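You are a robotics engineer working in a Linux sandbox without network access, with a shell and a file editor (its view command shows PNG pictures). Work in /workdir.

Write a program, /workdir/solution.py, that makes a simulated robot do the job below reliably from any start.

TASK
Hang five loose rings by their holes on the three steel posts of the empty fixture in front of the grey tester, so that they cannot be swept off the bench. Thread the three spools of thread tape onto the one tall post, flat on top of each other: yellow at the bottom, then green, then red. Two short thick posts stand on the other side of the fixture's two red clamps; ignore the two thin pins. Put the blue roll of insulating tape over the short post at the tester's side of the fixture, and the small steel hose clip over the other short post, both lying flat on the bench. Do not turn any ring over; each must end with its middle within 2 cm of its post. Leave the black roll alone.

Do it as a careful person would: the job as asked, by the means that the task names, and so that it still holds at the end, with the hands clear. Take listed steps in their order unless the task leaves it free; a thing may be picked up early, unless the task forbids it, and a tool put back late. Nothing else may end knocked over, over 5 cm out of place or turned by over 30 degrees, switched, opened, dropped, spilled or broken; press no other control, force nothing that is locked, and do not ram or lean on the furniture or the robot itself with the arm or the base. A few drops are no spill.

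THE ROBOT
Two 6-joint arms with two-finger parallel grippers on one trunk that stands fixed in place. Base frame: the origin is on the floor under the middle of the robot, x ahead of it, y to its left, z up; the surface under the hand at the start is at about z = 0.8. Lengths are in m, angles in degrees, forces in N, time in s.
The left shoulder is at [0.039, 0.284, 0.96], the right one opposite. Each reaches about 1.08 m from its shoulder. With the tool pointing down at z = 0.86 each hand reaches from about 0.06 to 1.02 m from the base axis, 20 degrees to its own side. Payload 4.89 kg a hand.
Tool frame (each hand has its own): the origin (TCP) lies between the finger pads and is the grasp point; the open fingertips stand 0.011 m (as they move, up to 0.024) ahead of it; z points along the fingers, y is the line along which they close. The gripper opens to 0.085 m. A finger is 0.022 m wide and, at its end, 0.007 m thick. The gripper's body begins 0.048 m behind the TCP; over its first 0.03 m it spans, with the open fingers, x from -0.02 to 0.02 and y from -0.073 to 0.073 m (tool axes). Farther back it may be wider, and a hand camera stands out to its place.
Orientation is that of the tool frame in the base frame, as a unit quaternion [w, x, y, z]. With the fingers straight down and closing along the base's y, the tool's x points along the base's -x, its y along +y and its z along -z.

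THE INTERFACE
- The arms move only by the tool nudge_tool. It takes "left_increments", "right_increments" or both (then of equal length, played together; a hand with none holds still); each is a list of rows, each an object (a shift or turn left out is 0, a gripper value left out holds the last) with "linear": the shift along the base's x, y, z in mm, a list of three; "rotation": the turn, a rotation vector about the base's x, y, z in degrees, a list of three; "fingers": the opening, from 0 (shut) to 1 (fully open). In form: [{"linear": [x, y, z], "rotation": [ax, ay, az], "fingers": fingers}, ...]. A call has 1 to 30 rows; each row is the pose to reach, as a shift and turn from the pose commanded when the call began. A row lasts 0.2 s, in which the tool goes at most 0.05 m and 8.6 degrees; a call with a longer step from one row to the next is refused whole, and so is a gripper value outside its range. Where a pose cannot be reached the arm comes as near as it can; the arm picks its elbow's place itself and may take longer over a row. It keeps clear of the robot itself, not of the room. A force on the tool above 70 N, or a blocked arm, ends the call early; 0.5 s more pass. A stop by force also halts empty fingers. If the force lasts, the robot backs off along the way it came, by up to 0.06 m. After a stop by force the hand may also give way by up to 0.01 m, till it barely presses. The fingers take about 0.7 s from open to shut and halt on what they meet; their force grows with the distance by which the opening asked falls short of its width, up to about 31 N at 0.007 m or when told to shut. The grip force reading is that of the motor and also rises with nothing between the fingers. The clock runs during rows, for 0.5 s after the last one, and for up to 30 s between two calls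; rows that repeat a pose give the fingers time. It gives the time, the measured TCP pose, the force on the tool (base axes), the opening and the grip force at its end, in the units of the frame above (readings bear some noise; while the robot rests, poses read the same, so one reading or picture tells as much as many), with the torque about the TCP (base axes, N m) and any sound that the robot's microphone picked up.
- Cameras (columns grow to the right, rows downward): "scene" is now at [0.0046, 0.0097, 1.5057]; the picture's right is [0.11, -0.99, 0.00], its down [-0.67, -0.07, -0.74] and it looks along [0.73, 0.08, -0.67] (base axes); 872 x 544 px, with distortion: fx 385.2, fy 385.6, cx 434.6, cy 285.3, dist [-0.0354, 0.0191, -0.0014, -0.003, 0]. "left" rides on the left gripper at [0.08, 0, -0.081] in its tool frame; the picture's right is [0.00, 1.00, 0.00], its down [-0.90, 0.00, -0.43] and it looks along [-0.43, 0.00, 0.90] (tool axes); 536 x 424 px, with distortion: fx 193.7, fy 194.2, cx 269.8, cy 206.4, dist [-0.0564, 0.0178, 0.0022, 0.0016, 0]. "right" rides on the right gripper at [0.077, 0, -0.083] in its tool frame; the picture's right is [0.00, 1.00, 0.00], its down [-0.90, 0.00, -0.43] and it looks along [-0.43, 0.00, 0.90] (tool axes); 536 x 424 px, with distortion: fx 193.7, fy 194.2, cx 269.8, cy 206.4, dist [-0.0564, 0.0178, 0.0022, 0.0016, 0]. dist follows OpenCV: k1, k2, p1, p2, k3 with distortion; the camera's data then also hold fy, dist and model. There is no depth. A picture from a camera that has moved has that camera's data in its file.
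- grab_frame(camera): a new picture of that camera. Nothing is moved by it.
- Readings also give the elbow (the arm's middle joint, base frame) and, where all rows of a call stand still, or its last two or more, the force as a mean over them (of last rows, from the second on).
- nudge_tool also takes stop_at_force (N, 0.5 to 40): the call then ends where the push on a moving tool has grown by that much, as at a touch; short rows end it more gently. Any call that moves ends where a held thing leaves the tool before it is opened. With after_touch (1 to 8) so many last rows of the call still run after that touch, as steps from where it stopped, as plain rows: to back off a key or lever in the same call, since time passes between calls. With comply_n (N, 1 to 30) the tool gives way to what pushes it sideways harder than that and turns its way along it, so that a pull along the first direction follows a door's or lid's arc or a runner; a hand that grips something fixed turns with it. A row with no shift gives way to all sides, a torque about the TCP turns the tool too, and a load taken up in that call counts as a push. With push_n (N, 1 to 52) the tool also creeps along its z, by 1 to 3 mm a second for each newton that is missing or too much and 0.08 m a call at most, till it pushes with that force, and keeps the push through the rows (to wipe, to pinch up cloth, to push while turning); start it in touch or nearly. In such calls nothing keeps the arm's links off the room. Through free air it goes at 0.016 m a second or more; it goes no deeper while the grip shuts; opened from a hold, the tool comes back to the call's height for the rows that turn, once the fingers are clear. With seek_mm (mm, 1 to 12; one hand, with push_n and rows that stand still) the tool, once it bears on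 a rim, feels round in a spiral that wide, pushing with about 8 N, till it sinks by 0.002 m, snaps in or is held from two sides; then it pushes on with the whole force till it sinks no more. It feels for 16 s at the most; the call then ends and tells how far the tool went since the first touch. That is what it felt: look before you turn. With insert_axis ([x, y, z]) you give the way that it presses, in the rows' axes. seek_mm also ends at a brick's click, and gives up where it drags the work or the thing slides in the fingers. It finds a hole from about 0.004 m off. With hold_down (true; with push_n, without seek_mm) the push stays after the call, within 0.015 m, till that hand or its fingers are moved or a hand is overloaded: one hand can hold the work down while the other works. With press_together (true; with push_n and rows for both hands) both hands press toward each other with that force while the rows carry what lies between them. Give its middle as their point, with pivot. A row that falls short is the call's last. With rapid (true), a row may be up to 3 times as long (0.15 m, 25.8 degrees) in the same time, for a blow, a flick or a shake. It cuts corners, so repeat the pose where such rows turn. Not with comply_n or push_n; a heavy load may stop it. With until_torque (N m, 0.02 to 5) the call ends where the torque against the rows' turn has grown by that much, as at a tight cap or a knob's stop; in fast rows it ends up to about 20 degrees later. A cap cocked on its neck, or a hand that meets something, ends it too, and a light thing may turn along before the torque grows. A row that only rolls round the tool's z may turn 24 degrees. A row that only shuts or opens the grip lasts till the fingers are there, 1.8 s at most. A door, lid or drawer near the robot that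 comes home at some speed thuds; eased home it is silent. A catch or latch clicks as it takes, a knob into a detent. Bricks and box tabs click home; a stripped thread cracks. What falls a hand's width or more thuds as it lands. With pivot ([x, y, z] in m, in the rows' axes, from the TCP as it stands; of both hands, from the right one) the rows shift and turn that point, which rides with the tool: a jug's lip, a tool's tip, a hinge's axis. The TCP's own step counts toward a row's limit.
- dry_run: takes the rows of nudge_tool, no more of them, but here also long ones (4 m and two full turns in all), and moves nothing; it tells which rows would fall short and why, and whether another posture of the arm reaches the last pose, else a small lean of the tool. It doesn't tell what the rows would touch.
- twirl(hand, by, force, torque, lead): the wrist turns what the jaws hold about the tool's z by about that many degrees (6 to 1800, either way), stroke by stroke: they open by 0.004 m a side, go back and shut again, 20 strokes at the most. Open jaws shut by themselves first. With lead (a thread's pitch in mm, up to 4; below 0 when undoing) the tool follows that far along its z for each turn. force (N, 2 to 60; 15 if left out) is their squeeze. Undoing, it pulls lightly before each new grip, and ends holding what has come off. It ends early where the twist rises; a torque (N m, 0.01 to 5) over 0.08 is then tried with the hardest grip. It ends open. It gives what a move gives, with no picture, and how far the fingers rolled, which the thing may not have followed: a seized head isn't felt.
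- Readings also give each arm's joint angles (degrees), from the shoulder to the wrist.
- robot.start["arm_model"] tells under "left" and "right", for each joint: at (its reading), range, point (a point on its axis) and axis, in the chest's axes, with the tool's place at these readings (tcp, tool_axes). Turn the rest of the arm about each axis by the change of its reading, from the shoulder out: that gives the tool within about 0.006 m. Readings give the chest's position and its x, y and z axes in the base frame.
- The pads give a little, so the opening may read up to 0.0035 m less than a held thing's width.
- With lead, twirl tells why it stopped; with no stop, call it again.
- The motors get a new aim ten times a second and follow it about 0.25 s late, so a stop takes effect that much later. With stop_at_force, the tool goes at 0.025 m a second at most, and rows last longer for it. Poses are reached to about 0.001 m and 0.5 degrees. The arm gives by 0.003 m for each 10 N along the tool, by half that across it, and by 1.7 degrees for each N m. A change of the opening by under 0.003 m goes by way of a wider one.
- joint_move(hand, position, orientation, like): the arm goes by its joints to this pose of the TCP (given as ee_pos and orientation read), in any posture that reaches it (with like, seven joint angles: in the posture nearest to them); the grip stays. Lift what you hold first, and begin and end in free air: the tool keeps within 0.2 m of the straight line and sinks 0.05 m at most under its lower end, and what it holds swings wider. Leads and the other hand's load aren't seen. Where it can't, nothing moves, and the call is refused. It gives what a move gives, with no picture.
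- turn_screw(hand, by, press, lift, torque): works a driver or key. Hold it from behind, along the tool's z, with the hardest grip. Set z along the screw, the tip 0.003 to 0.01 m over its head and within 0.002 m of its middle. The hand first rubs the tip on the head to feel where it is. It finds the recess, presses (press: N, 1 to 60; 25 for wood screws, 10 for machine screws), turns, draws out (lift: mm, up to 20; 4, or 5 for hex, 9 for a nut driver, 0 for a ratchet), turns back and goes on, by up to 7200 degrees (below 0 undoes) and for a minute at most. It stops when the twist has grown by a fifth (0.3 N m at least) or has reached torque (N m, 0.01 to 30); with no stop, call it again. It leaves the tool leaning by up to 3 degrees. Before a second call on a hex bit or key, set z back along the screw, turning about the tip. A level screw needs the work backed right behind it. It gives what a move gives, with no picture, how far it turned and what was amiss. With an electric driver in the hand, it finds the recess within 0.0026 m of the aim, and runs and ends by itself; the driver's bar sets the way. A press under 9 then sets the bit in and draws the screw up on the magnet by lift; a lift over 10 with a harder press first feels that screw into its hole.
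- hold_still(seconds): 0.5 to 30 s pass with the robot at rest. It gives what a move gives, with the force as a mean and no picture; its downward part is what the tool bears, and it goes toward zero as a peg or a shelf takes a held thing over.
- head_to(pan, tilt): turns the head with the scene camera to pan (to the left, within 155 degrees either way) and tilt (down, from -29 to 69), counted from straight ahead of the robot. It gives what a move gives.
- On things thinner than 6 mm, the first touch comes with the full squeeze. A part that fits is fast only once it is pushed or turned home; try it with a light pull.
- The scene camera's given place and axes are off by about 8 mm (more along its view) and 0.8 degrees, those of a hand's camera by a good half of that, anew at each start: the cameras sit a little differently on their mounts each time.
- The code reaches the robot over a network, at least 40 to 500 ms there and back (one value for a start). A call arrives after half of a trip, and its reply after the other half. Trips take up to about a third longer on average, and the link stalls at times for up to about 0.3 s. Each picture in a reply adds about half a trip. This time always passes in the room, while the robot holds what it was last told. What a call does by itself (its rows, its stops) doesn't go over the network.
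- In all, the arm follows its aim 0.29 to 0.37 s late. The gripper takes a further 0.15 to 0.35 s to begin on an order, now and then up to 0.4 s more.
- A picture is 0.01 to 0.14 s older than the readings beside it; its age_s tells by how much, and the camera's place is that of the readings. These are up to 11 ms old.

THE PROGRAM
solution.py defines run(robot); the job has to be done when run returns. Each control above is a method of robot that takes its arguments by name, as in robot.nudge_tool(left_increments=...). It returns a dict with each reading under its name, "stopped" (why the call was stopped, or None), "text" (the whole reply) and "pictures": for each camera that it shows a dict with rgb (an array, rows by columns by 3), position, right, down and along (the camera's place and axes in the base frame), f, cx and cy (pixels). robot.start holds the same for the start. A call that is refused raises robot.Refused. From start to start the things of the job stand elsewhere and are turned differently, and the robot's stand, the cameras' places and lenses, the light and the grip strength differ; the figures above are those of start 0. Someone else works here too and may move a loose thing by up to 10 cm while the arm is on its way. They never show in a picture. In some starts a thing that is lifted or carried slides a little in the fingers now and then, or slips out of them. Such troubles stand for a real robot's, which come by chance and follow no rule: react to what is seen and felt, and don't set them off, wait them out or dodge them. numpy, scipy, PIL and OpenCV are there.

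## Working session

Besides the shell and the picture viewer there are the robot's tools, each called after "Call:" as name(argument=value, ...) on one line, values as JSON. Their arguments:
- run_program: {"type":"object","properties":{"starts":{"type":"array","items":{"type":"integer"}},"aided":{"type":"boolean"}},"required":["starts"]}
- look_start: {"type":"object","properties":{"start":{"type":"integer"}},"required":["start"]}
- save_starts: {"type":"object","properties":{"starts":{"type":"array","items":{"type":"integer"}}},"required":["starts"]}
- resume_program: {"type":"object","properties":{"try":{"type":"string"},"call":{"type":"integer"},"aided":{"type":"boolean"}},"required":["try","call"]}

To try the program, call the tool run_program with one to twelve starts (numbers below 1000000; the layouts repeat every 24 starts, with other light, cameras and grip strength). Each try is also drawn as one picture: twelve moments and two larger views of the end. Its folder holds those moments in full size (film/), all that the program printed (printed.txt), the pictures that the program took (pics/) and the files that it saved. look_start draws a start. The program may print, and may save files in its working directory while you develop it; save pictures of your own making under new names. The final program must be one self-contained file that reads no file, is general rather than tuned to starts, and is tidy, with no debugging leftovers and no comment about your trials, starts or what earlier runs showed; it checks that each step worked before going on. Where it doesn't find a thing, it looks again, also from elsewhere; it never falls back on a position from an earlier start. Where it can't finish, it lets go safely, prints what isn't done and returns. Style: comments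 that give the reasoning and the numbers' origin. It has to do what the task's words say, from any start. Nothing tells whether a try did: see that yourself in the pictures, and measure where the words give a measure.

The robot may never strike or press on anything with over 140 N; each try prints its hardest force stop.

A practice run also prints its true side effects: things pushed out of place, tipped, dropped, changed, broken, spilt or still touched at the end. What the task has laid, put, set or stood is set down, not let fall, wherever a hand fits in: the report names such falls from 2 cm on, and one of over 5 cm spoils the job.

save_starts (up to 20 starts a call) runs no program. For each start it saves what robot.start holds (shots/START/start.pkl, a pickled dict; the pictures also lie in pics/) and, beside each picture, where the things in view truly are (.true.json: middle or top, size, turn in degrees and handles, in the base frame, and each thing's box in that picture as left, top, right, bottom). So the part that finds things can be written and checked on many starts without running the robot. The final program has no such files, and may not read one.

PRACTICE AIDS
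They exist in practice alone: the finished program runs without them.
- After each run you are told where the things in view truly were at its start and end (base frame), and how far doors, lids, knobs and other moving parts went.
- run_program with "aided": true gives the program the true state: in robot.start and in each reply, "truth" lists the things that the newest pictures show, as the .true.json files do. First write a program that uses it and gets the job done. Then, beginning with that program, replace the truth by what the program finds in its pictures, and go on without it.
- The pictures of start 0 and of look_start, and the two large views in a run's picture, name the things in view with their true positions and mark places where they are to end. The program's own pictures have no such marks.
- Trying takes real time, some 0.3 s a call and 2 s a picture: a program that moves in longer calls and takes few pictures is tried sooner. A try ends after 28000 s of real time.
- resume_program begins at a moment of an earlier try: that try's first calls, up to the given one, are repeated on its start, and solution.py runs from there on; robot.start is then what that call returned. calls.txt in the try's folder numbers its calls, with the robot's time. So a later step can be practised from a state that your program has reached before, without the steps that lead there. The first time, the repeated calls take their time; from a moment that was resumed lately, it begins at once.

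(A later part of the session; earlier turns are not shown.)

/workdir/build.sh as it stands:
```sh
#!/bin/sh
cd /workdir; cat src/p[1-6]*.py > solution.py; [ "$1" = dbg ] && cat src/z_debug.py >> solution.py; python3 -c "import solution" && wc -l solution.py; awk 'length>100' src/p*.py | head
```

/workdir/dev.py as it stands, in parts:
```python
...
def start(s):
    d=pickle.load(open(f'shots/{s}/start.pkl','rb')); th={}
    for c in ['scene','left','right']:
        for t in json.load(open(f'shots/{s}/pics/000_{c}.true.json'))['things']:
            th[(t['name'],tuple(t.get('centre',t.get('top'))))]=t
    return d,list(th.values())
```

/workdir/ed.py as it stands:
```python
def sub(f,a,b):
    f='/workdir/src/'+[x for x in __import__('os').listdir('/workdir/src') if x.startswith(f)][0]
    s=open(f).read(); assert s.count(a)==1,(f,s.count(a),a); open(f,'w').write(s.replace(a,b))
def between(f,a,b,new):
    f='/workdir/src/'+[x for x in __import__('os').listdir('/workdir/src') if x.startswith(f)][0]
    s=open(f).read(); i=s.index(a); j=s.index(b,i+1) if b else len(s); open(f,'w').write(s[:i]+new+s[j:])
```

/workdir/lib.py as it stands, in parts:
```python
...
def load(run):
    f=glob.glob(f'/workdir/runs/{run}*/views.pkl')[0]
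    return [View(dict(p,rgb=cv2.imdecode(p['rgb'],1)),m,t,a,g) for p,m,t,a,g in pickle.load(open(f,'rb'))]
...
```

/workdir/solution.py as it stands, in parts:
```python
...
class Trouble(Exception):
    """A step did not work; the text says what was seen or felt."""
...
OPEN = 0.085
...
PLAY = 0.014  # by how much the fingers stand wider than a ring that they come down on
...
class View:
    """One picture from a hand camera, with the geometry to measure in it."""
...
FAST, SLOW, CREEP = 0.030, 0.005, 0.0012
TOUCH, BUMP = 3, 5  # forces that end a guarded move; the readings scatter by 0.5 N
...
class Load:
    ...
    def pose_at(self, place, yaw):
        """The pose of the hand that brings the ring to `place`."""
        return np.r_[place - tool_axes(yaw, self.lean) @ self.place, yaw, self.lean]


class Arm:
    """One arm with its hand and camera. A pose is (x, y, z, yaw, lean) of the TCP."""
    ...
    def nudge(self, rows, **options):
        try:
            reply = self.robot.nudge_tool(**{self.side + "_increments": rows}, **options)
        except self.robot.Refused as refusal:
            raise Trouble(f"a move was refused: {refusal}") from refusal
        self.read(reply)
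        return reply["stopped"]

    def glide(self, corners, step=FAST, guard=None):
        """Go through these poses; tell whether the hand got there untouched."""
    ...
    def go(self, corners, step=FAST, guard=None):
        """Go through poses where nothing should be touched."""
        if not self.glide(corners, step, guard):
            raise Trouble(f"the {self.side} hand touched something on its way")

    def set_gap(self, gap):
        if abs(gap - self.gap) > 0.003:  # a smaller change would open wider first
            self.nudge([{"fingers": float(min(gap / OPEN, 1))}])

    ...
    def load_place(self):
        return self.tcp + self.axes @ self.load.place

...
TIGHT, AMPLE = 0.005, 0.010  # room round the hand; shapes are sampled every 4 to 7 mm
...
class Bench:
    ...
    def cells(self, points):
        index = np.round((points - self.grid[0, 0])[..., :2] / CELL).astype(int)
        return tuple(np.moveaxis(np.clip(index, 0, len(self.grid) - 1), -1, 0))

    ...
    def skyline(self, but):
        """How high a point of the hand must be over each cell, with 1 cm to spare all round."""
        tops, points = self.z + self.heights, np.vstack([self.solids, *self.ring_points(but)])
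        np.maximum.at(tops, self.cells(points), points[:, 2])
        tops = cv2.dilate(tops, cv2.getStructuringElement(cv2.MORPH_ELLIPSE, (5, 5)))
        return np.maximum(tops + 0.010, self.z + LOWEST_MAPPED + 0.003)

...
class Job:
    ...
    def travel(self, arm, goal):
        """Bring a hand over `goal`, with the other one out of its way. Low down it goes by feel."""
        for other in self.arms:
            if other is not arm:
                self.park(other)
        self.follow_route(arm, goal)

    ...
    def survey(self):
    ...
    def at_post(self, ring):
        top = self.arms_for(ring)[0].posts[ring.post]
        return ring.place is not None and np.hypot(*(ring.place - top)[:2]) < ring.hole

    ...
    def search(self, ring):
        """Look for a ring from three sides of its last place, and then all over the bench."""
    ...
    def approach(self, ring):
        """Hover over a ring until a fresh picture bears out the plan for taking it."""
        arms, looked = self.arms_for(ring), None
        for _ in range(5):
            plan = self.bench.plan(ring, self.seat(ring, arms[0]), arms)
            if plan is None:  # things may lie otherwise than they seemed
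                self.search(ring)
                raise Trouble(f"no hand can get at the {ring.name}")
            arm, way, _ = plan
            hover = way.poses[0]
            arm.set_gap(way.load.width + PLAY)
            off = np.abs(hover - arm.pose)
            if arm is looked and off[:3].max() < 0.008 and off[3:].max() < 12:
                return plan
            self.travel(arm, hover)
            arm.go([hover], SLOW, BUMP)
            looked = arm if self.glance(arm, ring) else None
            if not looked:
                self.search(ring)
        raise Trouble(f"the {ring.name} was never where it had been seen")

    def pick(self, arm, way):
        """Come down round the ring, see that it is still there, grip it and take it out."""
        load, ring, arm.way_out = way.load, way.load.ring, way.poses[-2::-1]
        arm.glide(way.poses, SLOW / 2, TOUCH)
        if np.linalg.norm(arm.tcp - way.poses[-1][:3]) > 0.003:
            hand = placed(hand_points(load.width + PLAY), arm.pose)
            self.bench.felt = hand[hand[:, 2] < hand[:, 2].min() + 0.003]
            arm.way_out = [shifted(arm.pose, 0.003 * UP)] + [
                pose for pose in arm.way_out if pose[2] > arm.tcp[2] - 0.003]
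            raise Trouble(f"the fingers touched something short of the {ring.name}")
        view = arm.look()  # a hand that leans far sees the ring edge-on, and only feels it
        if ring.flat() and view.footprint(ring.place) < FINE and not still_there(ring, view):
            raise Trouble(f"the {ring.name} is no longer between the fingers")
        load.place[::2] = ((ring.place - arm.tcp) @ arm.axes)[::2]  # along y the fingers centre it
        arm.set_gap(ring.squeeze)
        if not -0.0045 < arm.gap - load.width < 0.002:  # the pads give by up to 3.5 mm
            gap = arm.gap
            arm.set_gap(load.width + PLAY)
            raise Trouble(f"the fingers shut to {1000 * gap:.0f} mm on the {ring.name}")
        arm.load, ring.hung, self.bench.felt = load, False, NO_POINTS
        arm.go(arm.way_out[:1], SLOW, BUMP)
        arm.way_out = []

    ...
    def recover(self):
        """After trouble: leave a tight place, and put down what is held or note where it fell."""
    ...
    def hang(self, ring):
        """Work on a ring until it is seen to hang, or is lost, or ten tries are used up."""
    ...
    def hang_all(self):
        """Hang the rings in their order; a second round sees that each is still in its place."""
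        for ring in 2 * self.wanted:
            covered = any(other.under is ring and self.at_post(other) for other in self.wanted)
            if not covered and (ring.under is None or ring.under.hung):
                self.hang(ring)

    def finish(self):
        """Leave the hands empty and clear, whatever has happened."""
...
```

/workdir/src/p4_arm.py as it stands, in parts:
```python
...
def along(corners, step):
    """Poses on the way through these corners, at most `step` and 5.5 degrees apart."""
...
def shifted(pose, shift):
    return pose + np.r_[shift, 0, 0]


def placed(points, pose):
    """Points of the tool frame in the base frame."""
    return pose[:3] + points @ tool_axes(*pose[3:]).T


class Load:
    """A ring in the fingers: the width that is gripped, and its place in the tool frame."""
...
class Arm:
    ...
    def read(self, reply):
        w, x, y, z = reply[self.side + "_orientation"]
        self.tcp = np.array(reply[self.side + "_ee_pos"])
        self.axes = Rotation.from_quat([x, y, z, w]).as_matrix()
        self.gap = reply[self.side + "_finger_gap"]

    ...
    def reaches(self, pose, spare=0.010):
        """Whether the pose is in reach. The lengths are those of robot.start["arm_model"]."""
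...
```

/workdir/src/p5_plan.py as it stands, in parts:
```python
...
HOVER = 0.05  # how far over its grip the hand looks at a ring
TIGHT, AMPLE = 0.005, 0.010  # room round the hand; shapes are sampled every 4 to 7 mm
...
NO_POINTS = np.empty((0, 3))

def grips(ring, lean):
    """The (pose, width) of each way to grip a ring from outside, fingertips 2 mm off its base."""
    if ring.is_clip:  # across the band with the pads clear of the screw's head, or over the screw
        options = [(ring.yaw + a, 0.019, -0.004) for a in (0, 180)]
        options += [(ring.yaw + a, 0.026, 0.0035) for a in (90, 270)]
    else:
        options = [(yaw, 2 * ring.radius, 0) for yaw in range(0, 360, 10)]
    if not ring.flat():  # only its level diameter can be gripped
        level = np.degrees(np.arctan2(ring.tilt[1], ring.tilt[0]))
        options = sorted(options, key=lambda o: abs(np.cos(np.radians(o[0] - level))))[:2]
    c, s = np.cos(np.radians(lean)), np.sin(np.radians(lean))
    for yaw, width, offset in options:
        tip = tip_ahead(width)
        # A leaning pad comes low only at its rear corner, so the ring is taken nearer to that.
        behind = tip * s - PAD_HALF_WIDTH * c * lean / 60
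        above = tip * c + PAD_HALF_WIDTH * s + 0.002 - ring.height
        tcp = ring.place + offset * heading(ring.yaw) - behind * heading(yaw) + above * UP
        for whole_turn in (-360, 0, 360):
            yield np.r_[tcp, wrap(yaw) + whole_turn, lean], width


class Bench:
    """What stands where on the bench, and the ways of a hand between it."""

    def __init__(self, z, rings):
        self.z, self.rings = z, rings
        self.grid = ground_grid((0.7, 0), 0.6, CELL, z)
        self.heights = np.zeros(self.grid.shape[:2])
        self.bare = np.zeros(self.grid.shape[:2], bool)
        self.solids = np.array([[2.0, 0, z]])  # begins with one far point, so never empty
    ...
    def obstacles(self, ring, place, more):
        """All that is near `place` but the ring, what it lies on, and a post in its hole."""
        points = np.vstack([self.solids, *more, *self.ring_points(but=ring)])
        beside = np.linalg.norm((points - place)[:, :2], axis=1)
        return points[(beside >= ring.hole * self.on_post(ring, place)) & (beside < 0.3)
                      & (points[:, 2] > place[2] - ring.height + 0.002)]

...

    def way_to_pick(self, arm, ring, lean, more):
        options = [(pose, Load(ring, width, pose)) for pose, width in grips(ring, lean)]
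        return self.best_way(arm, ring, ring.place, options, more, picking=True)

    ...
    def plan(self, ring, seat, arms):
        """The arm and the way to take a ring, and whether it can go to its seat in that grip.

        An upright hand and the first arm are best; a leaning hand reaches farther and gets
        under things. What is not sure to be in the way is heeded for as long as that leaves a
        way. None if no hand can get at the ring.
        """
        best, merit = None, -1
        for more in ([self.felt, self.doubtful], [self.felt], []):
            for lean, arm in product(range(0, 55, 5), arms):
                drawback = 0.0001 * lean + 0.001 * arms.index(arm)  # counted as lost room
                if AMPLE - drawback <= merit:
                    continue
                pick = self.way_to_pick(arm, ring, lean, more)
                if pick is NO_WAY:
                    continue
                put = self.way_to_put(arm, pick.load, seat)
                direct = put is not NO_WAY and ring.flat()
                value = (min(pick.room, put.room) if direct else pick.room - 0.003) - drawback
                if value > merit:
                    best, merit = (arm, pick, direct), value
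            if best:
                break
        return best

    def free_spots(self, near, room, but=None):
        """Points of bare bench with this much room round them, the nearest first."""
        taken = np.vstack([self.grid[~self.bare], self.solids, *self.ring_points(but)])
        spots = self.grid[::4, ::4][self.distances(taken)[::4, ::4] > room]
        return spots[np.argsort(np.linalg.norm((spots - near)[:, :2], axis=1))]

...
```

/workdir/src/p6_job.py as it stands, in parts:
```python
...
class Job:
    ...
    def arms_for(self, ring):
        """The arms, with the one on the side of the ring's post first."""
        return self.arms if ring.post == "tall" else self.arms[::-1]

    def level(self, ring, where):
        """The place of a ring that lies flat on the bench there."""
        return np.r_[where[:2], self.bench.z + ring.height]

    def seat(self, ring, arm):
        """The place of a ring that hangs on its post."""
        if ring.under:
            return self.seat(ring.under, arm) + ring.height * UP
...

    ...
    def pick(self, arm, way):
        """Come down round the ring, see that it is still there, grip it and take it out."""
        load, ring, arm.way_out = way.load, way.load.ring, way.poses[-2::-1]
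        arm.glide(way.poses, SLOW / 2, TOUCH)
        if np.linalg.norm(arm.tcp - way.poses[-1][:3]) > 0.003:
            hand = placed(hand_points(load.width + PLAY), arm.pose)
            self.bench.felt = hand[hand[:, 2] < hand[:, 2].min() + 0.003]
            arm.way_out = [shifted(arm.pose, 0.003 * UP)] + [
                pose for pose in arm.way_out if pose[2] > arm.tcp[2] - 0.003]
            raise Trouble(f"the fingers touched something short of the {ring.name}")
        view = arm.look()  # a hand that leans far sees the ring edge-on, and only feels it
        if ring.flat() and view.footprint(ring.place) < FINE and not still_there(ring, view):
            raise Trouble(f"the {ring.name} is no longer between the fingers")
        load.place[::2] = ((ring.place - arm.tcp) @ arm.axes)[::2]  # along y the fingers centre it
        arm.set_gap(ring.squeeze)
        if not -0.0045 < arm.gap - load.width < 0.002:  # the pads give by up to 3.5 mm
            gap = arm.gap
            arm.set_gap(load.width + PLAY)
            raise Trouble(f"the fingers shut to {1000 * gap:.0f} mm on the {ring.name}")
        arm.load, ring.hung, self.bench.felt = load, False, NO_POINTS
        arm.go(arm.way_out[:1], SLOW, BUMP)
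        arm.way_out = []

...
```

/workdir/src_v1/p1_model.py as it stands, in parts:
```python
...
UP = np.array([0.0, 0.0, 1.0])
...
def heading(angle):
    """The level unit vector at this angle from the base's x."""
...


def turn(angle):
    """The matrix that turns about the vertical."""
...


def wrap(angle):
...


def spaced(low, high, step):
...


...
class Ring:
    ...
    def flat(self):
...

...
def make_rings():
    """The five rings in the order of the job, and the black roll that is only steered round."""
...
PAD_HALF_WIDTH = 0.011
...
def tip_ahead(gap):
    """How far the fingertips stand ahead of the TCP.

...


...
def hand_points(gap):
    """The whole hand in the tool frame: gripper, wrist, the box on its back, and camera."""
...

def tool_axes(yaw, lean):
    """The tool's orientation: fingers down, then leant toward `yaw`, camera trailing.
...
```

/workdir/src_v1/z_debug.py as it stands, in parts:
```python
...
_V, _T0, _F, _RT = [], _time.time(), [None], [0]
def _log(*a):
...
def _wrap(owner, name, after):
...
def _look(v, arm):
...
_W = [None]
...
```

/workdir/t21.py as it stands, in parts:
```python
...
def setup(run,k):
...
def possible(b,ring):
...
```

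View /workdir/o.png

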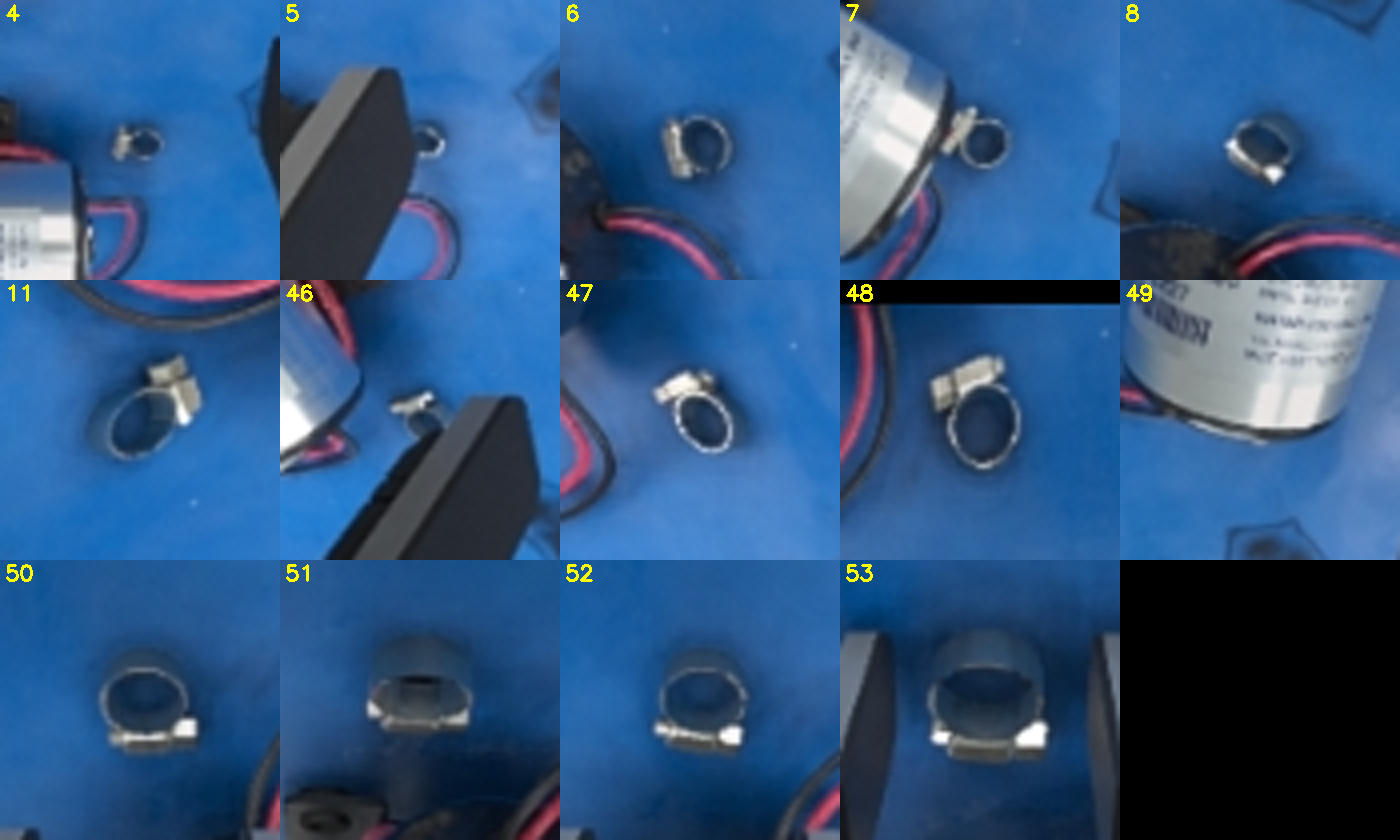

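```bash
cd /workdir; cp -r src src_v2; cat ed.py; cat > e1.py <<'E'
from ed import *
between('p5','def grips(ring, lean):','class Bench:','''def grips(ring, lean, cramped):
    """The (pose, width) of each way to grip a ring from outside, fingertips 2 mm off its base.

    The clip is taken across its band, 4 mm toward the pads' edge to keep its screw clear, or
    over the screw. In a `cramped` place any ring is taken anyhow; the clip then turns as the
    fingers shut.
    """
    options = list(product(range(0, 360, 10), [0]))  # the hand's yaw, the shift along the pads
    if ring.is_clip:
        options = [(ring.yaw + a, 0.004 * heading(a)[0]) for a in (0, 90, 180, 270)]
    if cramped:
        options += product(range(0, 360, 15), (0, 0.006, -0.006))
    if not ring.flat():  # only about its level diameter can it be gripped
        askew = [abs(ring.tilt @ heading(yaw)[:2]) for yaw, _ in options]
        options = [option for option, off in zip(options, askew) if off < min(askew) + 1e-6]
    body = ring.body()
    for yaw, shift in options:
        forward, left, _ = (body @ turn(yaw)).T
        left = np.r_[left[np.abs(forward + shift) < PAD_HALF_WIDTH + 0.002],
                     -ring.radius, ring.radius]
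        width = round(np.ptp(left), 3)
        # A leaning pad comes low only at its rear corner, so the ring is taken nearer to that,
        # and never where the pad's end has risen by more than 3 mm.
        ahead = min((PAD_HALF_WIDTH * heading(lean)[0] + shift) * (1 - lean / 60),
                    0.003 / np.tan(np.radians(max(lean, 1))))
        corner = ring.place - ahead * heading(yaw) + (0.002 - ring.height) * UP
        tcp = corner + tool_axes(yaw, lean) @ (-PAD_HALF_WIDTH, left.min() + width / 2,
                                               -tip_ahead(width))
        for whole_turn in (-360, 0, 360):
            yield np.r_[tcp, wrap(yaw) + whole_turn, lean], width


''')
sub('p5','''    def way_to_pick(self, arm, ring, lean, more):
        options = [(pose, Load(ring, width, pose)) for pose, width in grips(ring, lean)]
''','''    def way_to_pick(self, arm, ring, lean, more, cramped):
        options = [(pose, Load(ring, width, pose)) for pose, width in grips(ring, lean, cramped)]
''')
sub('p5','''        for more in ([self.felt, self.doubtful], [self.felt], []):
''','''        for more, cramped in (([self.felt, self.doubtful], False), ([self.felt], False),
                              ([self.felt], True), ([], True)):
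''')
sub('p5','self.way_to_pick(arm, ring, lean, more)','self.way_to_pick(arm, ring, lean, more, cramped)')
sub('p6','''        if not -0.0045 < arm.gap - load.width < 0.002:  # the pads give by up to 3.5 mm
''','''        if not 2 * ring.radius - 0.0045 < arm.gap < load.width + 0.002:  # the pads give 3.5 mm
''')
sub('p6','''        arm.load, ring.hung, self.bench.felt = load, False, NO_POINTS
''','''        spare = max(arm.gap / 2 - ring.radius + 0.0005, 0)  # less than planned if the clip turned
        load.place[1] = np.clip(load.place[1], -spare, spare)
        arm.load, ring.hung, self.bench.felt = load, False, NO_POINTS
''')
E
python3 e1.py; ./build.sh dbg; cat > t24.py <<'E'
from lib import *
import re
old={}
exec(''.join(open(f).read() for f in sorted(glob.glob('/workdir/src_v2/p[1-6]*.py'))),old)
for k in (0,3,4):
    r=make_rings()[k]; r.place=np.array([.6,0,.8+r.height]); r.yaw=37.
    for tilt in ((0,0),(0.2,0.13)):
      r.tilt=np.array(tilt,float)
      for lean in (0,10,30,50):
        a=list(old['grips'](r,lean)); b=list(grips(r,lean,False)); c=list(grips(r,lean,True))
        a.sort(key=lambda o:o[0][3]); b.sort(key=lambda o:o[0][3])
        print(r.name,tilt,lean,len(a),len(b),len(c),'maxdiff mm %.2f'%(1000*max(np.abs(x[0]-y[0]).max() for x,y in zip(a,b))),{x[1] for x in b},sorted({float(x[1]) for x in c}))
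E
python3 t24.py
```

```text
def sub(f,a,b):
    f='/workdir/src/'+[x for x in __import__('os').listdir('/workdir/src') if x.startswith(f)][0]
    s=open(f).read(); assert s.count(a)==1,(f,s.count(a),a); open(f,'w').write(s.replace(a,b))
def between(f,a,b,new):
    f='/workdir/src/'+[x for x in __import__('os').listdir('/workdir/src') if x.startswith(f)][0]
    s=open(f).read(); i=s.index(a); j=s.index(b,i+1) if b else len(s); open(f,'w').write(s[:i]+new+s[j:])
1390 solution.py
yellow spool (0, 0) 0 108 108 324 maxdiff mm 0.00 {np.float64(0.054)} [0.054]
yellow spool (0, 0) 10 108 108 324 maxdiff mm 0.00 {np.float64(0.054)} [0.054]
yellow spool (0, 0) 30 108 108 324 maxdiff mm 0.00 {np.float64(0.054)} [0.054]
yellow spool (0, 0) 50 108 108 324 maxdiff mm 0.00 {np.float64(0.054)} [0.054]
yellow spool (0.2, 0.13) 0 6 6 24 maxdiff mm 0.00 {np.float64(0.054)} [0.054]
yellow spool (0.2, 0.13) 10 6 6 24 maxdiff mm 0.00 {np.float64(0.054)} [0.054]
yellow spool (0.2, 0.13) 30 6 6 24 maxdiff mm 0.00 {np.float64(0.054)} [0.054]
yellow spool (0.2, 0.13) 50 6 6 24 maxdiff mm 0.00 {np.float64(0.054)} [0.054]
blue roll (0, 0) 0 108 108 324 maxdiff mm 0.00 {np.float64(0.062)} [0.062]
blue roll (0, 0) 10 108 108 324 maxdiff mm 0.00 {np.float64(0.062)} [0.062]
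blue roll (0, 0) 30 108 108 324 maxdiff mm 0.00 {np.float64(0.062)} [0.062]
blue roll (0, 0) 50 108 108 324 maxdiff mm 0.00 {np.float64(0.062)} [0.062]
blue roll (0.2, 0.13) 0 6 6 24 maxdiff mm 0.00 {np.float64(0.062)} [0.062]
blue roll (0.2, 0.13) 10 6 6 24 maxdiff mm 0.00 {np.float64(0.062)} [0.062]
blue roll (0.2, 0.13) 30 6 6 24 maxdiff mm 0.00 {np.float64(0.062)} [0.062]
blue roll (0.2, 0.13) 50 6 6 24 maxdiff mm 0.00 {np.float64(0.062)} [0.062]
hose clip (0, 0) 0 12 12 228 maxdiff mm 0.00 {np.float64(0.019), np.float64(0.026)} [0.019, 0.021, 0.022, 0.023, 0.024, 0.025, 0.026, 0.027, 0.028, 0.03, 0.031]
hose clip (0, 0) 10 12 12 228 maxdiff mm 0.53 {np.float64(0.019), np.float64(0.026)} [0.019, 0.021, 0.022, 0.023, 0.024, 0.025, 0.026, 0.027, 0.028, 0.03, 0.031]
hose clip (0, 0) 30 12 12 228 maxdiff mm 2.85 {np.float64(0.019), np.float64(0.026)} [0.019, 0.021, 0.022, 0.023, 0.024, 0.025, 0.026, 0.027, 0.028, 0.03, 0.031]
hose clip (0, 0) 50 12 12 228 maxdiff mm 2.66 {np.float64(0.019), np.float64(0.026)} [0.019, 0.021, 0.022, 0.023, 0.024, 0.025, 0.026, 0.027, 0.028, 0.03, 0.031]
hose clip (0.2, 0.13) 0 6 6 18 maxdiff mm 0.00 {np.float64(0.026)} [0.027]
hose clip (0.2, 0.13) 10 6 6 18 maxdiff mm 0.00 {np.float64(0.026)} [0.027]
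hose clip (0.2, 0.13) 30 6 6 18 maxdiff mm 0.00 {np.float64(0.026)} [0.027]
hose clip (0.2, 0.13) 50 6 6 18 maxdiff mm 0.00 {np.float64(0.026)} [0.027]
```

```bash
cd /workdir; cat > e2.py <<'E'
from ed import *
between('p5','    if not ring.flat():  # only about','        forward, left, _','''    body = ring.body()
    for yaw, shift in options:
        if ring.radius * abs(ring.tilt @ heading(yaw)[:2]) > 0.003:
            continue  # a ring that leans can be gripped only where both sides are about level
''')
E
python3 e2.py; ./build.sh dbg; sed -n 12,50p src/p5_plan.py; cat > t25.py <<'E'
from t21 import *
run=sys.argv[1]; job,b,ring,F=setup(run,4); rng=np.random.default_rng(int(sys.argv[2]))
post=job.arms[1].posts['near']; n=0
while n<22:
    d,a=rng.uniform(0.016,0.04),rng.uniform(0,360)
    ring.place=job.level(ring,post+d*heading(a)); ring.yaw=rng.uniform(-180,180)
    if not possible(b,ring): continue
    n+=1; t=time.time(); arms=job.arms_for(ring); p=b.plan(ring,job.seat(ring,arms[0]),arms)
    print('d %.0f a %3.0f yaw %4.0f'%(d*1000,a,ring.yaw), None if p is None else (p[0].side,p[1].poses[-1][3:].round(),'rel %.0f'%wrap(p[1].poses[-1][3]-ring.yaw),round(p[1].room*1000),float(p[1].load.width),p[2]),'%.0fs'%(time.time()-t),flush=True)
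E
(timeout 570 python3 t25.py 012_start41 0 > c4.txt &  timeout 570 python3 t25.py 012_start44 1 > c1.txt; wait); cat c4.txt; echo; cat c1.txt; grep -n "" runs/012_start44/calls.txt | sed -n 150,175p | cut -c1-150
```

```text
1389 solution.py


def grips(ring, lean, cramped):
    """The (pose, width) of each way to grip a ring from outside, fingertips 2 mm off its base.

    The clip is taken across its band, 4 mm toward the pads' edge to keep its screw clear, or
    over the screw. In a `cramped` place any ring is taken anyhow; the clip then turns as the
    fingers shut.
    """
    options = list(product(range(0, 360, 10), [0]))  # the hand's yaw, the shift along the pads
    if ring.is_clip:
        options = [(ring.yaw + a, 0.004 * heading(a)[0]) for a in (0, 90, 180, 270)]
    if cramped:
        options += product(range(0, 360, 15), (0, 0.006, -0.006))
    body = ring.body()
    for yaw, shift in options:
        if ring.radius * abs(ring.tilt @ heading(yaw)[:2]) > 0.003:
            continue  # a ring that leans can be gripped only where both sides are about level
        forward, left, _ = (body @ turn(yaw)).T
        left = np.r_[left[np.abs(forward + shift) < PAD_HALF_WIDTH + 0.002],
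                     -ring.radius, ring.radius]
        width = round(np.ptp(left), 3)
        # A leaning pad comes low only at its rear corner, so the ring is taken nearer to that,
        # and never where the pad's end has risen by more than 3 mm.
        ahead = min((PAD_HALF_WIDTH * heading(lean)[0] + shift) * (1 - lean / 60),
                    0.003 / np.tan(np.radians(max(lean, 1))))
        corner = ring.place - ahead * heading(yaw) + (0.002 - ring.height) * UP
        tcp = corner + tool_axes(yaw, lean) @ (-PAD_HALF_WIDTH, left.min() + width / 2,
                                               -tip_ahead(width))
        for whole_turn in (-360, 0, 360):
            yield np.r_[tcp, wrap(yaw) + whole_turn, lean], width


class Bench:
    """What stands where on the bench, and the ways of a hand between it."""

    def __init__(self, z, rings):
        self.z, self.rings = z, rings
        self.grid = ground_grid((0.7, 0), 0.6, CELL, z)
d 31 a 263 yaw   16 ('right', array([-74.,   0.]), 'rel -90', 10, 0.026, True) 0s
d 38 a 294 yaw -179 ('right', array([-89.,   0.]), 'rel 90', 10, 0.026, True) 0s
d 37 a  12 yaw   83 ('right', array([-7.,  0.]), 'rel -90', 10, 0.026, True) 0s
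d 20 a 311 yaw   15 ('right', array([150.,   0.]), 'rel 135', 8, 0.03, True) 13s
d 23 a 152 yaw -170 None 38s
d 31 a 138 yaw  179 None 31s
d 40 a 247 yaw   54 ('right', array([54.,  0.]), 'rel 0', 10, 0.019, True) 0s
d 33 a 140 yaw -131 None 33s
d 33 a 189 yaw  -68 ('right', array([22., 15.]), 'rel 90', 5, 0.026, True) 6s
d 28 a 320 yaw  156 ('right', array([156.,   0.]), 'rel 0', 8, 0.019, True) 3s
d 25 a 206 yaw  -64 ('right', array([26., 15.]), 'rel 90', 10, 0.026, True) 2s
d 22 a 316 yaw -159 ('right', array([111.,   0.]), 'rel -90', 8, 0.026, True) 4s
d 30 a 108 yaw   62 None 32s
d 21 a 339 yaw  -49 ('right', array([150.,   0.]), 'rel -161', 9, 0.023, True) 11s
d 19 a 226 yaw  154 ('right', array([45.,  0.]), 'rel -109', 10, 0.028, True) 7s
d 27 a 344 yaw   -0 ('right', array([0., 0.]), 'rel 0', 10, 0.022, True) 7s
d 26 a 223 yaw  178 ('right', array([45.,  0.]), 'rel -133', 10, 0.028, True) 5s
d 39 a 166 yaw   93 ('left', array([60., 50.]), 'rel -33', 6, 0.029, True) 19s
d 28 a 191 yaw  103 ('right', array([60.,  0.]), 'rel -43', 9, 0.03, True) 8s
d 26 a 264 yaw   76 ('right', array([76.,  0.]), 'rel 0', 10, 0.019, True) 0s
d 38 a  41 yaw   82 ('left', array([-8.,  0.]), 'rel -90', 9, 0.026, True) 2s
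d 38 a 348 yaw -175 ('right', array([5., 0.]), 'rel -180', 5, 0.019, True) 3s

d 28 a 342 yaw -128 ('right', array([-30.,   0.]), 'rel 98', 10, 0.027, True) 9s
d 17 a 271 yaw   14 ('right', array([104.,   0.]), 'rel 90', 9, 0.026, True) 1s
d 24 a 284 yaw  -71 ('right', array([109.,   0.]), 'rel -180', 7, 0.019, True) 7s
d 27 a  48 yaw  -35 ('right', array([180.,   0.]), 'rel -145', 6, 0.026, True) 23s
d 23 a 175 yaw  173 None 43s
d 39 a 261 yaw   15 ('right', array([-75.,   0.]), 'rel -90', 10, 0.026, True) 0s
d 28 a  42 yaw   44 ('right', array([0., 0.]), 'rel -44', 9, 0.03, True) 10s
d 35 a 221 yaw  150 ('right', array([60.,  0.]), 'rel -90', 10, 0.026, True) 0s
d 17 a 231 yaw  127 ('right', array([37., 10.]), 'rel -90', 8, 0.026, True) 4s
d 28 a 184 yaw   91 ('right', array([60.,  0.]), 'rel -31', 6, 0.027, True) 20s
d 21 a  29 yaw  128 None 39s
d 37 a 316 yaw  -10 ('right', array([-10.,   0.]), 'rel 0', 10, 0.019, True) 1s
d 23 a   3 yaw   52 ('right', array([-15.,   0.]), 'rel -67', 10, 0.03, True) 7s
d 33 a 301 yaw  -79 ('right', array([-79.,   0.]), 'rel 0', 10, 0.019, True) 0s
d 21 a 230 yaw  110 ('right', array([45.,  0.]), 'rel -65', 10, 0.03, True) 6s
d 39 a  54 yaw   -6 ('right', array([0., 0.]), 'rel 6', 10, 0.023, True) 9s
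d 17 a 242 yaw  151 ('right', array([61.,  0.]), 'rel -90', 7, 0.026, True) 8s
d 36 a 319 yaw   58 ('right', array([-15.,   0.]), 'rel -73', 10, 0.029, True) 8s
d 22 a 277 yaw -104 ('right', array([75.,  0.]), 'rel 179', 10, 0.023, True) 8s
d 36 a  23 yaw  117 ('right', array([0., 0.]), 'rel -117', 10, 0.028, True) 8s
d 19 a 228 yaw  -43 ('right', array([47.,  0.]), 'rel 90', 7, 0.026, True) 7s
d 33 a 235 yaw  -25 ('right', array([65.,  0.]), 'rel 90', 10, 0.026, True) 1s
150:150 544.6 s grab_frame
151:151 551.5 s nudge_tool
152:152 551.9 s grab_frame
153:153 554.1 s nudge_tool
154:154 555.6 s nudge_tool
155:155 564.4 s nudge_tool
156:156 566.1 s nudge_tool
157:157 571.4 s nudge_tool
158:158 573.1 s nudge_tool
159:159 575.2 s nudge_tool
160:160 575.6 s grab_frame
161:161 582.1 s nudge_tool
162:162 583.8 s nudge_tool
163:163 584.2 s grab_frame
164:164 596.8 s nudge_tool
165:165 597.2 s grab_frame
166:166 606.5 s nudge_tool
167:167 607.0 s grab_frame
168:168 615.9 s nudge_tool
169:169 616.2 s grab_frame
170:170 625.7 s nudge_tool
171:171 626.1 s grab_frame
172:172 635.9 s nudge_tool
173:173 636.3 s grab_frame
174:174 646.3 s nudge_tool
175:175 646.7 s grab_frame
```

```bash
cd /workdir; cat > e3.py <<'E'
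from ed import *
sub('p5','''    def free_spots(self, near''','''    def way_to_draw(self, ring, arms):
        """An arm, and poses that hook a ring and draw it toward the open; None if there are none.

        The hook is the rear corner of the shut fingertips, which dips 4 mm into the hole.
        """
        things, steps = cKDTree(self.obstacles(ring, ring.place, [])), spaced(0, 0.05, 0.005)
        rooms = {course: things.query(ring.place + np.outer(steps, heading(course)))[0]
                 for course in range(0, 360, 15)}
        for course in sorted(rooms, key=lambda course: -rooms[course][-1]):
            if rooms[course].min() < min(rooms[course][0], ring.radius + 0.002):
                continue
            # A hand that is drawn backward pulls with the steep side of that corner.
            for off, lean, arm in product((0, 30, -30, 60, -60, 90, -90), (30, 45), arms):
                yaw = wrap(course + 180 + off)
                corner = tool_axes(yaw, lean) @ (PAD_HALF_WIDTH, 0, tip_ahead(0))
                hook = np.r_[ring.place - 0.004 * UP - corner, yaw, lean]
                drawn = shifted(hook, steps[-1] * heading(course))
                poses = [shifted(hook, HOVER * UP), hook, drawn, shifted(drawn, HOVER * UP)]
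                if all(arm.reaches(pose) and things.query(placed(hand_points(0), pose))[0].min()
                       > TIGHT for pose in along(poses, 0.012)):
                    return arm, poses
        return None

    def free_spots(self, near''')
E
python3 e3.py; cat > t26.py <<'E'
from t21 import *
run=sys.argv[1]; job,b,ring,F=setup(run,4); rng=np.random.default_rng(int(sys.argv[2]))
post=job.arms[1].posts['near']; n=0
cases=[(job.level(ring,F+(x,y,0)),yaw) for x,y,yaw,c in pickle.load(open(f'cov_012_start41_4.pkl','rb')) if c=='X']
cases+=[(job.level(ring,post+d/1000*heading(a)),y) for d,a,y in ((23,152,-170),(31,138,179),(33,140,-131),(30,108,62),(23,175,173),(21,29,128))]
for ring.place,ring.yaw in cases:
    t=time.time(); arms=job.arms_for(ring); p=b.way_to_draw(ring,arms)
    print((ring.place-F)[:2].round(3), None if p is None else (p[0].side,p[1][1][3:].round(),(ring.place-F+(p[1][2]-p[1][1])[:3])[:2].round(3)),'%.0fs'%(time.time()-t),flush=True)
E
(timeout 570 python3 t26.py 012_start41 0 > c4.txt &  timeout 570 python3 t26.py 012_start44 1 > c1.txt; wait); paste c4.txt c1.txt | sed 's/array//g'
```

```text
[0.08 0.04] ('left', ([-60.,  30.]), ([0.105, 0.083])) 1s	[0.08 0.04] ('left', ([-90.,  30.]), ([0.08, 0.09])) 1s
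[ 0.08 -0.08] None 6s	[ 0.08 -0.08] None 12s
[0.06 0.06] ('left', ([-60.,  30.]), ([0.103, 0.085])) 1s	[0.06 0.06] ('left', ([-120.,   30.]), ([0.085, 0.103])) 0s
[0.06 0.04] ('left', ([-60.,  30.]), ([0.085, 0.083])) 1s	[0.06 0.04] ('left', ([-105.,   30.]), ([0.073, 0.088])) 0s
[ 0.04 -0.  ] None 3s	[ 0.04 -0.  ] None 3s
[ 0.04 -0.1 ] None 15s	[ 0.04 -0.1 ] None 20s
[0.02 0.08] None 6s	[0.02 0.08] None 10s
[ 0.02 -0.  ] ('right', ([90., 45.]), ([-0.03, -0.  ])) 8s	[ 0.02 -0.  ] ('right', ([90., 45.]), ([-0.03, -0.  ])) 10s
[ 0.   -0.02] ('right', ([75., 30.]), ([-0.013, -0.068])) 3s	[ 0.   -0.02] ('right', ([75., 30.]), ([-0.013, -0.068])) 5s
[ 0.   -0.04] None 8s	[ 0.   -0.04] None 13s
[ 0.   -0.06] None 12s	[ 0.   -0.06] None 14s
[-0.02 -0.02] ('right', ([105.,  30.]), ([-0.007, -0.068])) 5s	[-0.02 -0.02] ('right', ([105.,  30.]), ([-0.007, -0.068])) 10s
[-0.02 -0.04] ('right', ([90., 30.]), ([-0.02, -0.09])) 1s	[-0.02 -0.04] ('right', ([90., 30.]), ([-0.02, -0.09])) 2s
[-0.02 -0.06] ('right', ([90., 30.]), ([-0.02, -0.11])) 0s	[-0.02 -0.06] ('right', ([90., 30.]), ([-0.02, -0.11])) 0s
[-0.02 -0.08] ('right', ([75., 30.]), ([-0.033, -0.128])) 0s	[-0.02 -0.08] ('right', ([75., 30.]), ([-0.033, -0.128])) 1s
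[-0.04  0.06] None 6s	[-0.04  0.06] None 11s
[-0.04  0.02] None 3s	[-0.04  0.02] None 6s
[-0.04 -0.  ] None 3s	[-0.04 -0.  ] None 3s
[-0.06  0.08] None 12s	[-0.06  0.08] None 13s
[-0.06 -0.04] None 8s	[-0.06 -0.04] None 6s
[-0.08  0.04] ('left', ([-60.,  30.]), ([-0.105,  0.083])) 1s	[-0.08  0.04] ('right', ([-60.,  30.]), ([-0.105,  0.083])) 0s
[-0.08 -0.04] ('right', ([60., 30.]), ([-0.105, -0.083])) 0s	[-0.08 -0.04] ('right', ([60., 30.]), ([-0.105, -0.083])) 0s
[-0.12  0.02] None 3s	[-0.12  0.02] None 2s
[-0.12 -0.  ] None 3s	[-0.12 -0.  ] None 2s
[-0.12 -0.02] None 4s	[-0.12 -0.02] None 3s
[-0.065 -0.043] ('right', ([135.,  30.]), ([-0.1  , -0.078])) 2s	[-0.064 -0.043] ('right', ([135.,  30.]), ([-0.099, -0.078])) 2s
[-0.067 -0.033] ('right', ([90., 45.]), ([-0.092, -0.076])) 1s	[-0.067 -0.033] ('right', ([90., 45.]), ([-0.092, -0.076])) 0s
[-0.07  -0.033] ('right', ([90., 45.]), ([-0.095, -0.076])) 1s	[-0.069 -0.032] ('right', ([90., 45.]), ([-0.094, -0.075])) 1s
[-0.054 -0.025] None 1s	[-0.053 -0.025] None 2s
[-0.067 -0.052] None 17s	[-0.067 -0.051] ('right', ([150.,  30.]), ([-0.092, -0.095])) 5s
[-0.026 -0.044] None 5s	[-0.025 -0.043] None 12s
```

```bash
cd /workdir; cat > t27.py <<'E'
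from t21 import *
run=sys.argv[1]; job,b,ring,F=setup(run,4); leans=eval(sys.argv[2])
post=job.arms[1].posts['near']; n=0
cases=[(job.level(ring,F+(x,y,0)),yaw) for x,y,yaw,c in pickle.load(open(f'cov_012_start41_4.pkl','rb')) if c=='X']
cases+=[(job.level(ring,post+d/1000*heading(a)),y) for d,a,y in ((23,152,-170),(31,138,179),(33,140,-131),(30,108,62),(23,175,173),(21,29,128))]
def draw(self,ring,arms):
    things, steps = cKDTree(self.obstacles(ring, ring.place, [])), spaced(0, 0.04, 0.005)
    rooms = {course: things.query(ring.place + np.outer(steps, heading(course)))[0] for course in range(0, 360, 15)}
    room=lambda pose: things.query(placed(hand_points(0), pose),distance_upper_bound=0.01)[0].min()
    hooks=[]
    for yaw,lean in product(range(-180,180,15),leans):
        corner = tool_axes(yaw, lean) @ (PAD_HALF_WIDTH*(lean>0), 0, tip_ahead(0))
        hook = np.r_[ring.place - 0.003*(lean>0) * UP - corner, yaw, lean]
        if all(room(p)>0.004 for p in along([hook,hook,shifted(hook,HOVER*UP)],0.012)): hooks.append(hook)
    for course in sorted(rooms, key=lambda course: -rooms[course][-1]):
        if rooms[course].min() < min(rooms[course][0]-0.0005, ring.radius + 0.002): continue
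        for hook,arm in product(hooks,arms):
            drawn = shifted(hook, steps[-1] * heading(course))
            poses = [hook, drawn, shifted(drawn, HOVER * UP)]
            if all(arm.reaches(pose) and room(pose)>0.004 for pose in along(poses, 0.012)): return len(hooks),arm.side,hook[3:],course
    return len(hooks),None
for ring.place,ring.yaw in cases:
    t=time.time(); arms=job.arms_for(ring); p=draw(b,ring,arms)
    print((ring.place-F)[:2].round(3), p,'%.0fs'%(time.time()-t),flush=True)
E
(timeout 570 python3 t27.py 012_start44 "(0,)" > c4.txt &  timeout 570 python3 t27.py 012_start44 "(25,45)" > c1.txt; wait); paste c4.txt c1.txt | sed 's/array//g'
```

```text
[0.08 0.04] (6, 'left', ([-105.,    0.]), 90) 0s	[0.08 0.04] (11, 'left', ([-120.,   25.]), 90) 0s
[ 0.08 -0.08] (0, None) 0s	[ 0.08 -0.08] (4, 'right', ([-45.,  25.]), 330) 0s
[0.06 0.06] (24, 'left', ([-165.,    0.]), 60) 0s	[0.06 0.06] (23, 'left', ([-135.,   25.]), 60) 0s
[0.06 0.04] (10, 'left', ([-105.,    0.]), 75) 0s	[0.06 0.04] (12, 'left', ([-120.,   45.]), 75) 0s
[ 0.04 -0.  ] (0, None) 0s	[ 0.04 -0.  ] (0, None) 0s
[ 0.04 -0.1 ] (4, 'right', ([-105.,    0.]), 270) 0s	[ 0.04 -0.1 ] (3, 'right', ([-75.,  25.]), 270) 0s
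[0.02 0.08] (0, None) 0s	[0.02 0.08] (0, None) 0s
[ 0.02 -0.  ] (14, 'left', ([-180.,    0.]), 150) 0s	[ 0.02 -0.  ] (11, 'right', ([30., 25.]), 150) 0s
[ 0.   -0.02] (24, 'left', ([-180.,    0.]), 105) 0s	[ 0.   -0.02] (21, 'left', ([-150.,   25.]), 105) 0s
[ 0.   -0.04] (0, None) 0s	[ 0.   -0.04] (4, 'right', ([135.,  25.]), 105) 0s
[ 0.   -0.06] (0, None) 0s	[ 0.   -0.06] (2, 'right', ([165.,  25.]), 240) 0s
[-0.02 -0.02] (10, 'left', ([-180.,    0.]), 75) 0s	[-0.02 -0.02] (10, 'right', ([105.,  25.]), 75) 0s
[-0.02 -0.04] (22, 'left', ([-180.,    0.]), 75) 0s	[-0.02 -0.04] (17, 'right', ([90., 25.]), 75) 0s
[-0.02 -0.06] (16, 'left', ([-180.,    0.]), 270) 0s	[-0.02 -0.06] (19, 'right', ([-105.,   25.]), 270) 0s
[-0.02 -0.08] (24, 'left', ([-180.,    0.]), 255) 0s	[-0.02 -0.08] (34, 'right', ([-105.,   25.]), 255) 1s
[-0.04  0.06] (0, None) 0s	[-0.04  0.06] (0, None) 0s
[-0.04  0.02] (0, None) 0s	[-0.04  0.02] (0, None) 0s
[-0.04 -0.  ] (0, None) 0s	[-0.04 -0.  ] (0, None) 0s
[-0.06  0.08] (0, None) 0s	[-0.06  0.08] (0, None) 0s
[-0.06 -0.04] (2, 'right', ([-45.,   0.]), 225) 0s	[-0.06 -0.04] (3, 'right', ([120.,  25.]), 225) 0s
[-0.08  0.04] (6, 'right', ([-105.,    0.]), 120) 0s	[-0.08  0.04] (9, 'left', ([-135.,   25.]), 120) 0s
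[-0.08 -0.04] (6, 'right', ([-105.,    0.]), 240) 0s	[-0.08 -0.04] (14, 'left', ([45., 45.]), 240) 0s
[-0.12  0.02] (0, None) 0s	[-0.12  0.02] (0, None) 0s
[-0.12 -0.  ] (0, None) 0s	[-0.12 -0.  ] (0, None) 0s
[-0.12 -0.02] (0, None) 0s	[-0.12 -0.02] (0, None) 0s
[-0.064 -0.043] (8, 'right', ([-120.,    0.]), 225) 0s	[-0.064 -0.043] (7, 'right', ([60., 25.]), 225) 0s
[-0.067 -0.033] (0, None) 0s	[-0.067 -0.033] (4, 'left', ([60., 45.]), 240) 0s
[-0.069 -0.032] (0, None) 0s	[-0.069 -0.032] (4, 'left', ([60., 45.]), 240) 0s
[-0.053 -0.025] (0, None) 0s	[-0.053 -0.025] (0, None) 0s
[-0.067 -0.051] (12, 'left', ([-180.,    0.]), 225) 0s	[-0.067 -0.051] (9, 'left', ([45., 45.]), 225) 0s
[-0.025 -0.043] (4, 'right', ([-135.,    0.]), 45) 0s	[-0.025 -0.043] (3, 'right', ([30., 25.]), 285) 0s
```

```bash
cd /workdir; cat > e4.py <<'E'
from ed import *
between('p5','    def way_to_draw(','    def free_spots(','''    def way_to_draw(self, ring, arms):
        """The arm, pose and shift that hook a ring and draw it toward the open, or None.

        The hook is the rear corner of the shut fingertips, which dips 3 mm into the hole.
        """
        def clear(poses):
            points = np.vstack([placed(hand_points(0), pose) for pose in poses])
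            return things.query(points, distance_upper_bound=AMPLE)[0].min() > TIGHT - 0.001

        things = cKDTree(self.obstacles(ring, ring.place, []))
        corner, lift = (PAD_HALF_WIDTH, 0, tip_ahead(0)), 2 * HOVER * UP
        hooks = [np.r_[ring.place - 0.003 * UP - tool_axes(*hand) @ corner, hand]
                 for hand in product(range(-180, 181, 15), (25, 45))]
        hooks = [hook for hook in hooks if clear(along([shifted(hook, lift), hook], 0.012))]
        shifts = [0.04 * heading(course) for course in range(0, 360, 15)]
        for shift in sorted(shifts, key=lambda shift: -things.query(ring.place + shift)[0]):
            rooms = things.query(np.linspace(ring.place, ring.place + shift, 9))[0]
            if rooms.min() < min(rooms[0] - 0.0005, ring.radius + 0.002):
                continue
            # Drawn backward, the hand pulls with the steep side of that corner.
            for hook, arm in product(sorted(hooks, key=lambda hook: heading(hook[3]) @ shift), arms):
                poses = along([hook, shifted(hook, shift), shifted(hook, shift + lift)], 0.012)
                if all(map(arm.reaches, [shifted(hook, lift), *poses])) and clear(poses):
                    return arm, hook, shift
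        return None

''')
sub('p6','''            if plan is None:  # things may lie otherwise than they seemed
                self.search(ring)
                raise Trouble(f"no hand can get at the {ring.name}")
''','''            if plan is None:
                looked, seemed = None, ring.place
                self.search(ring)
                if np.linalg.norm(ring.place - seemed) < 0.005:
                    self.draw_out(ring)
                continue
''')
sub('p6','''    def pick(self, arm, way):''','''    def draw_out(self, ring):
        """Draw a ring along the bench, out of a place where the fingers cannot get round it."""
        way = not self.at_post(ring) and self.bench.way_to_draw(ring, self.arms_for(ring))
        if not way:
            raise Trouble(f"no hand can get at the {ring.name}")
        arm, hook, shift = way
        arm.set_gap(0)
        self.travel(arm, shifted(hook, HOVER * UP))
        arm.go([shifted(hook, 0.01 * UP)], SLOW, BUMP)
        arm.glide([hook], CREEP, TOUCH)
        if arm.tcp[2] - hook[2] < 0.003:  # the corner is in the hole
            arm.glide([shifted(arm.pose, shift)], SLOW / 2, BUMP)
            ring.place = ring.place + (arm.tcp - hook[:3]) * (1, 1, 0)
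        arm.go([shifted(arm.pose, 2 * HOVER * UP)], SLOW)

    def pick(self, arm, way):''')
E
python3 e4.py; cat >> src/z_debug.py <<'E'
_wrap(Bench, "way_to_draw", lambda r, b, ring, *a: _log("DRAW", ring.name, ring.place, r and (r[0].side, r[1], r[2])))
E
cat > src/x_exp3.py <<'E'

# ---- practice only: let rings go near their posts, then recover
_truth = {}
def _rd(r, arm, reply): pass
_look0 = Arm.look
def _look1(arm):
    reply = arm.robot.grab_frame(camera=arm.side)
    _truth[0] = reply.get("truth")
    v = View(reply["pictures"][arm.side], arm.mount, arm.tcp, arm.axes, arm.gap); _look(v, arm)
    return v
Arm.look = _look1
def _run(robot):
    job = Job(robot); job.survey(); job.hang_all()
    rng = np.random.default_rng(int(abs(robot.start["left_ft_force"][0] * 1e3 + robot.start["left_ee_pos"][0] * 1e6)))
    y, g, red, blue, clip = job.wanted
    for k, ring in enumerate(PLAN(clip, blue, red)):
        if not ring.hung: continue
        try:
            _log("STAGE", k, ring.name); _W[0] = ring
            arm, way, direct = job.approach(ring); job.pick(arm, way)
            over = arm.posts[ring.post] + (ring.height + 0.008) * UP
            arm.go([arm.load.pose_at(over, arm.pose[3])], SLOW, BUMP)
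            pts = np.vstack([hand_points(round(arm.gap + PLAY, 3)), arm.load.points()]); sky = job.bench.skyline(ring)
            for _ in range(3000):
                d, a = (rng.uniform(0.012, 0.036), rng.uniform(100, 230) if k % 2 == 0 else rng.uniform(0, 360)) if ring.is_clip else (rng.uniform(0.005, 0.05), rng.uniform(0, 360))
                goal = arm.load.pose_at(over + d * heading(a), rng.uniform(-150, 150))
                p = placed(pts, goal)
                if arm.reaches(goal) and (sky[job.bench.cells(p)] - p[:, 2]).max() < 0.008: break
            else: goal = arm.pose
            job.travel(arm, goal); arm.go([goal], SLOW, BUMP)
            arm.nudge([{"fingers": float((arm.load.width + PLAY) / OPEN)}]); arm.gap_before = arm.gap
            _log("DROPPED at d %.0f a %.0f" % (d * 1000, a), arm.load_place())
            ring.place = job.level(ring, arm.load_place()); arm.load = None
            if job.at_post(ring): ring.place = job.seat(ring, arm)
        except Trouble as t:
            print("staging failed", t)
        t0 = _RT[0]; job.hang(ring)
        print("stage", k, ring.name, "d %.0f a %.0f" % (d * 1000, a), "hung" if ring.hung else "NOT HUNG", "%.0f s" % (_RT[0] - t0))
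    job.recover(); job.finish()
PLAN = lambda clip, blue, red: [clip, clip, clip, blue, red]
E
./build.sh dbg; cat src/x_exp3.py >> solution.py; python3 -c "import solution"
```

```text
1434 solution.py
            for hook, arm in product(sorted(hooks, key=lambda hook: heading(hook[3]) @ shift), arms):
```

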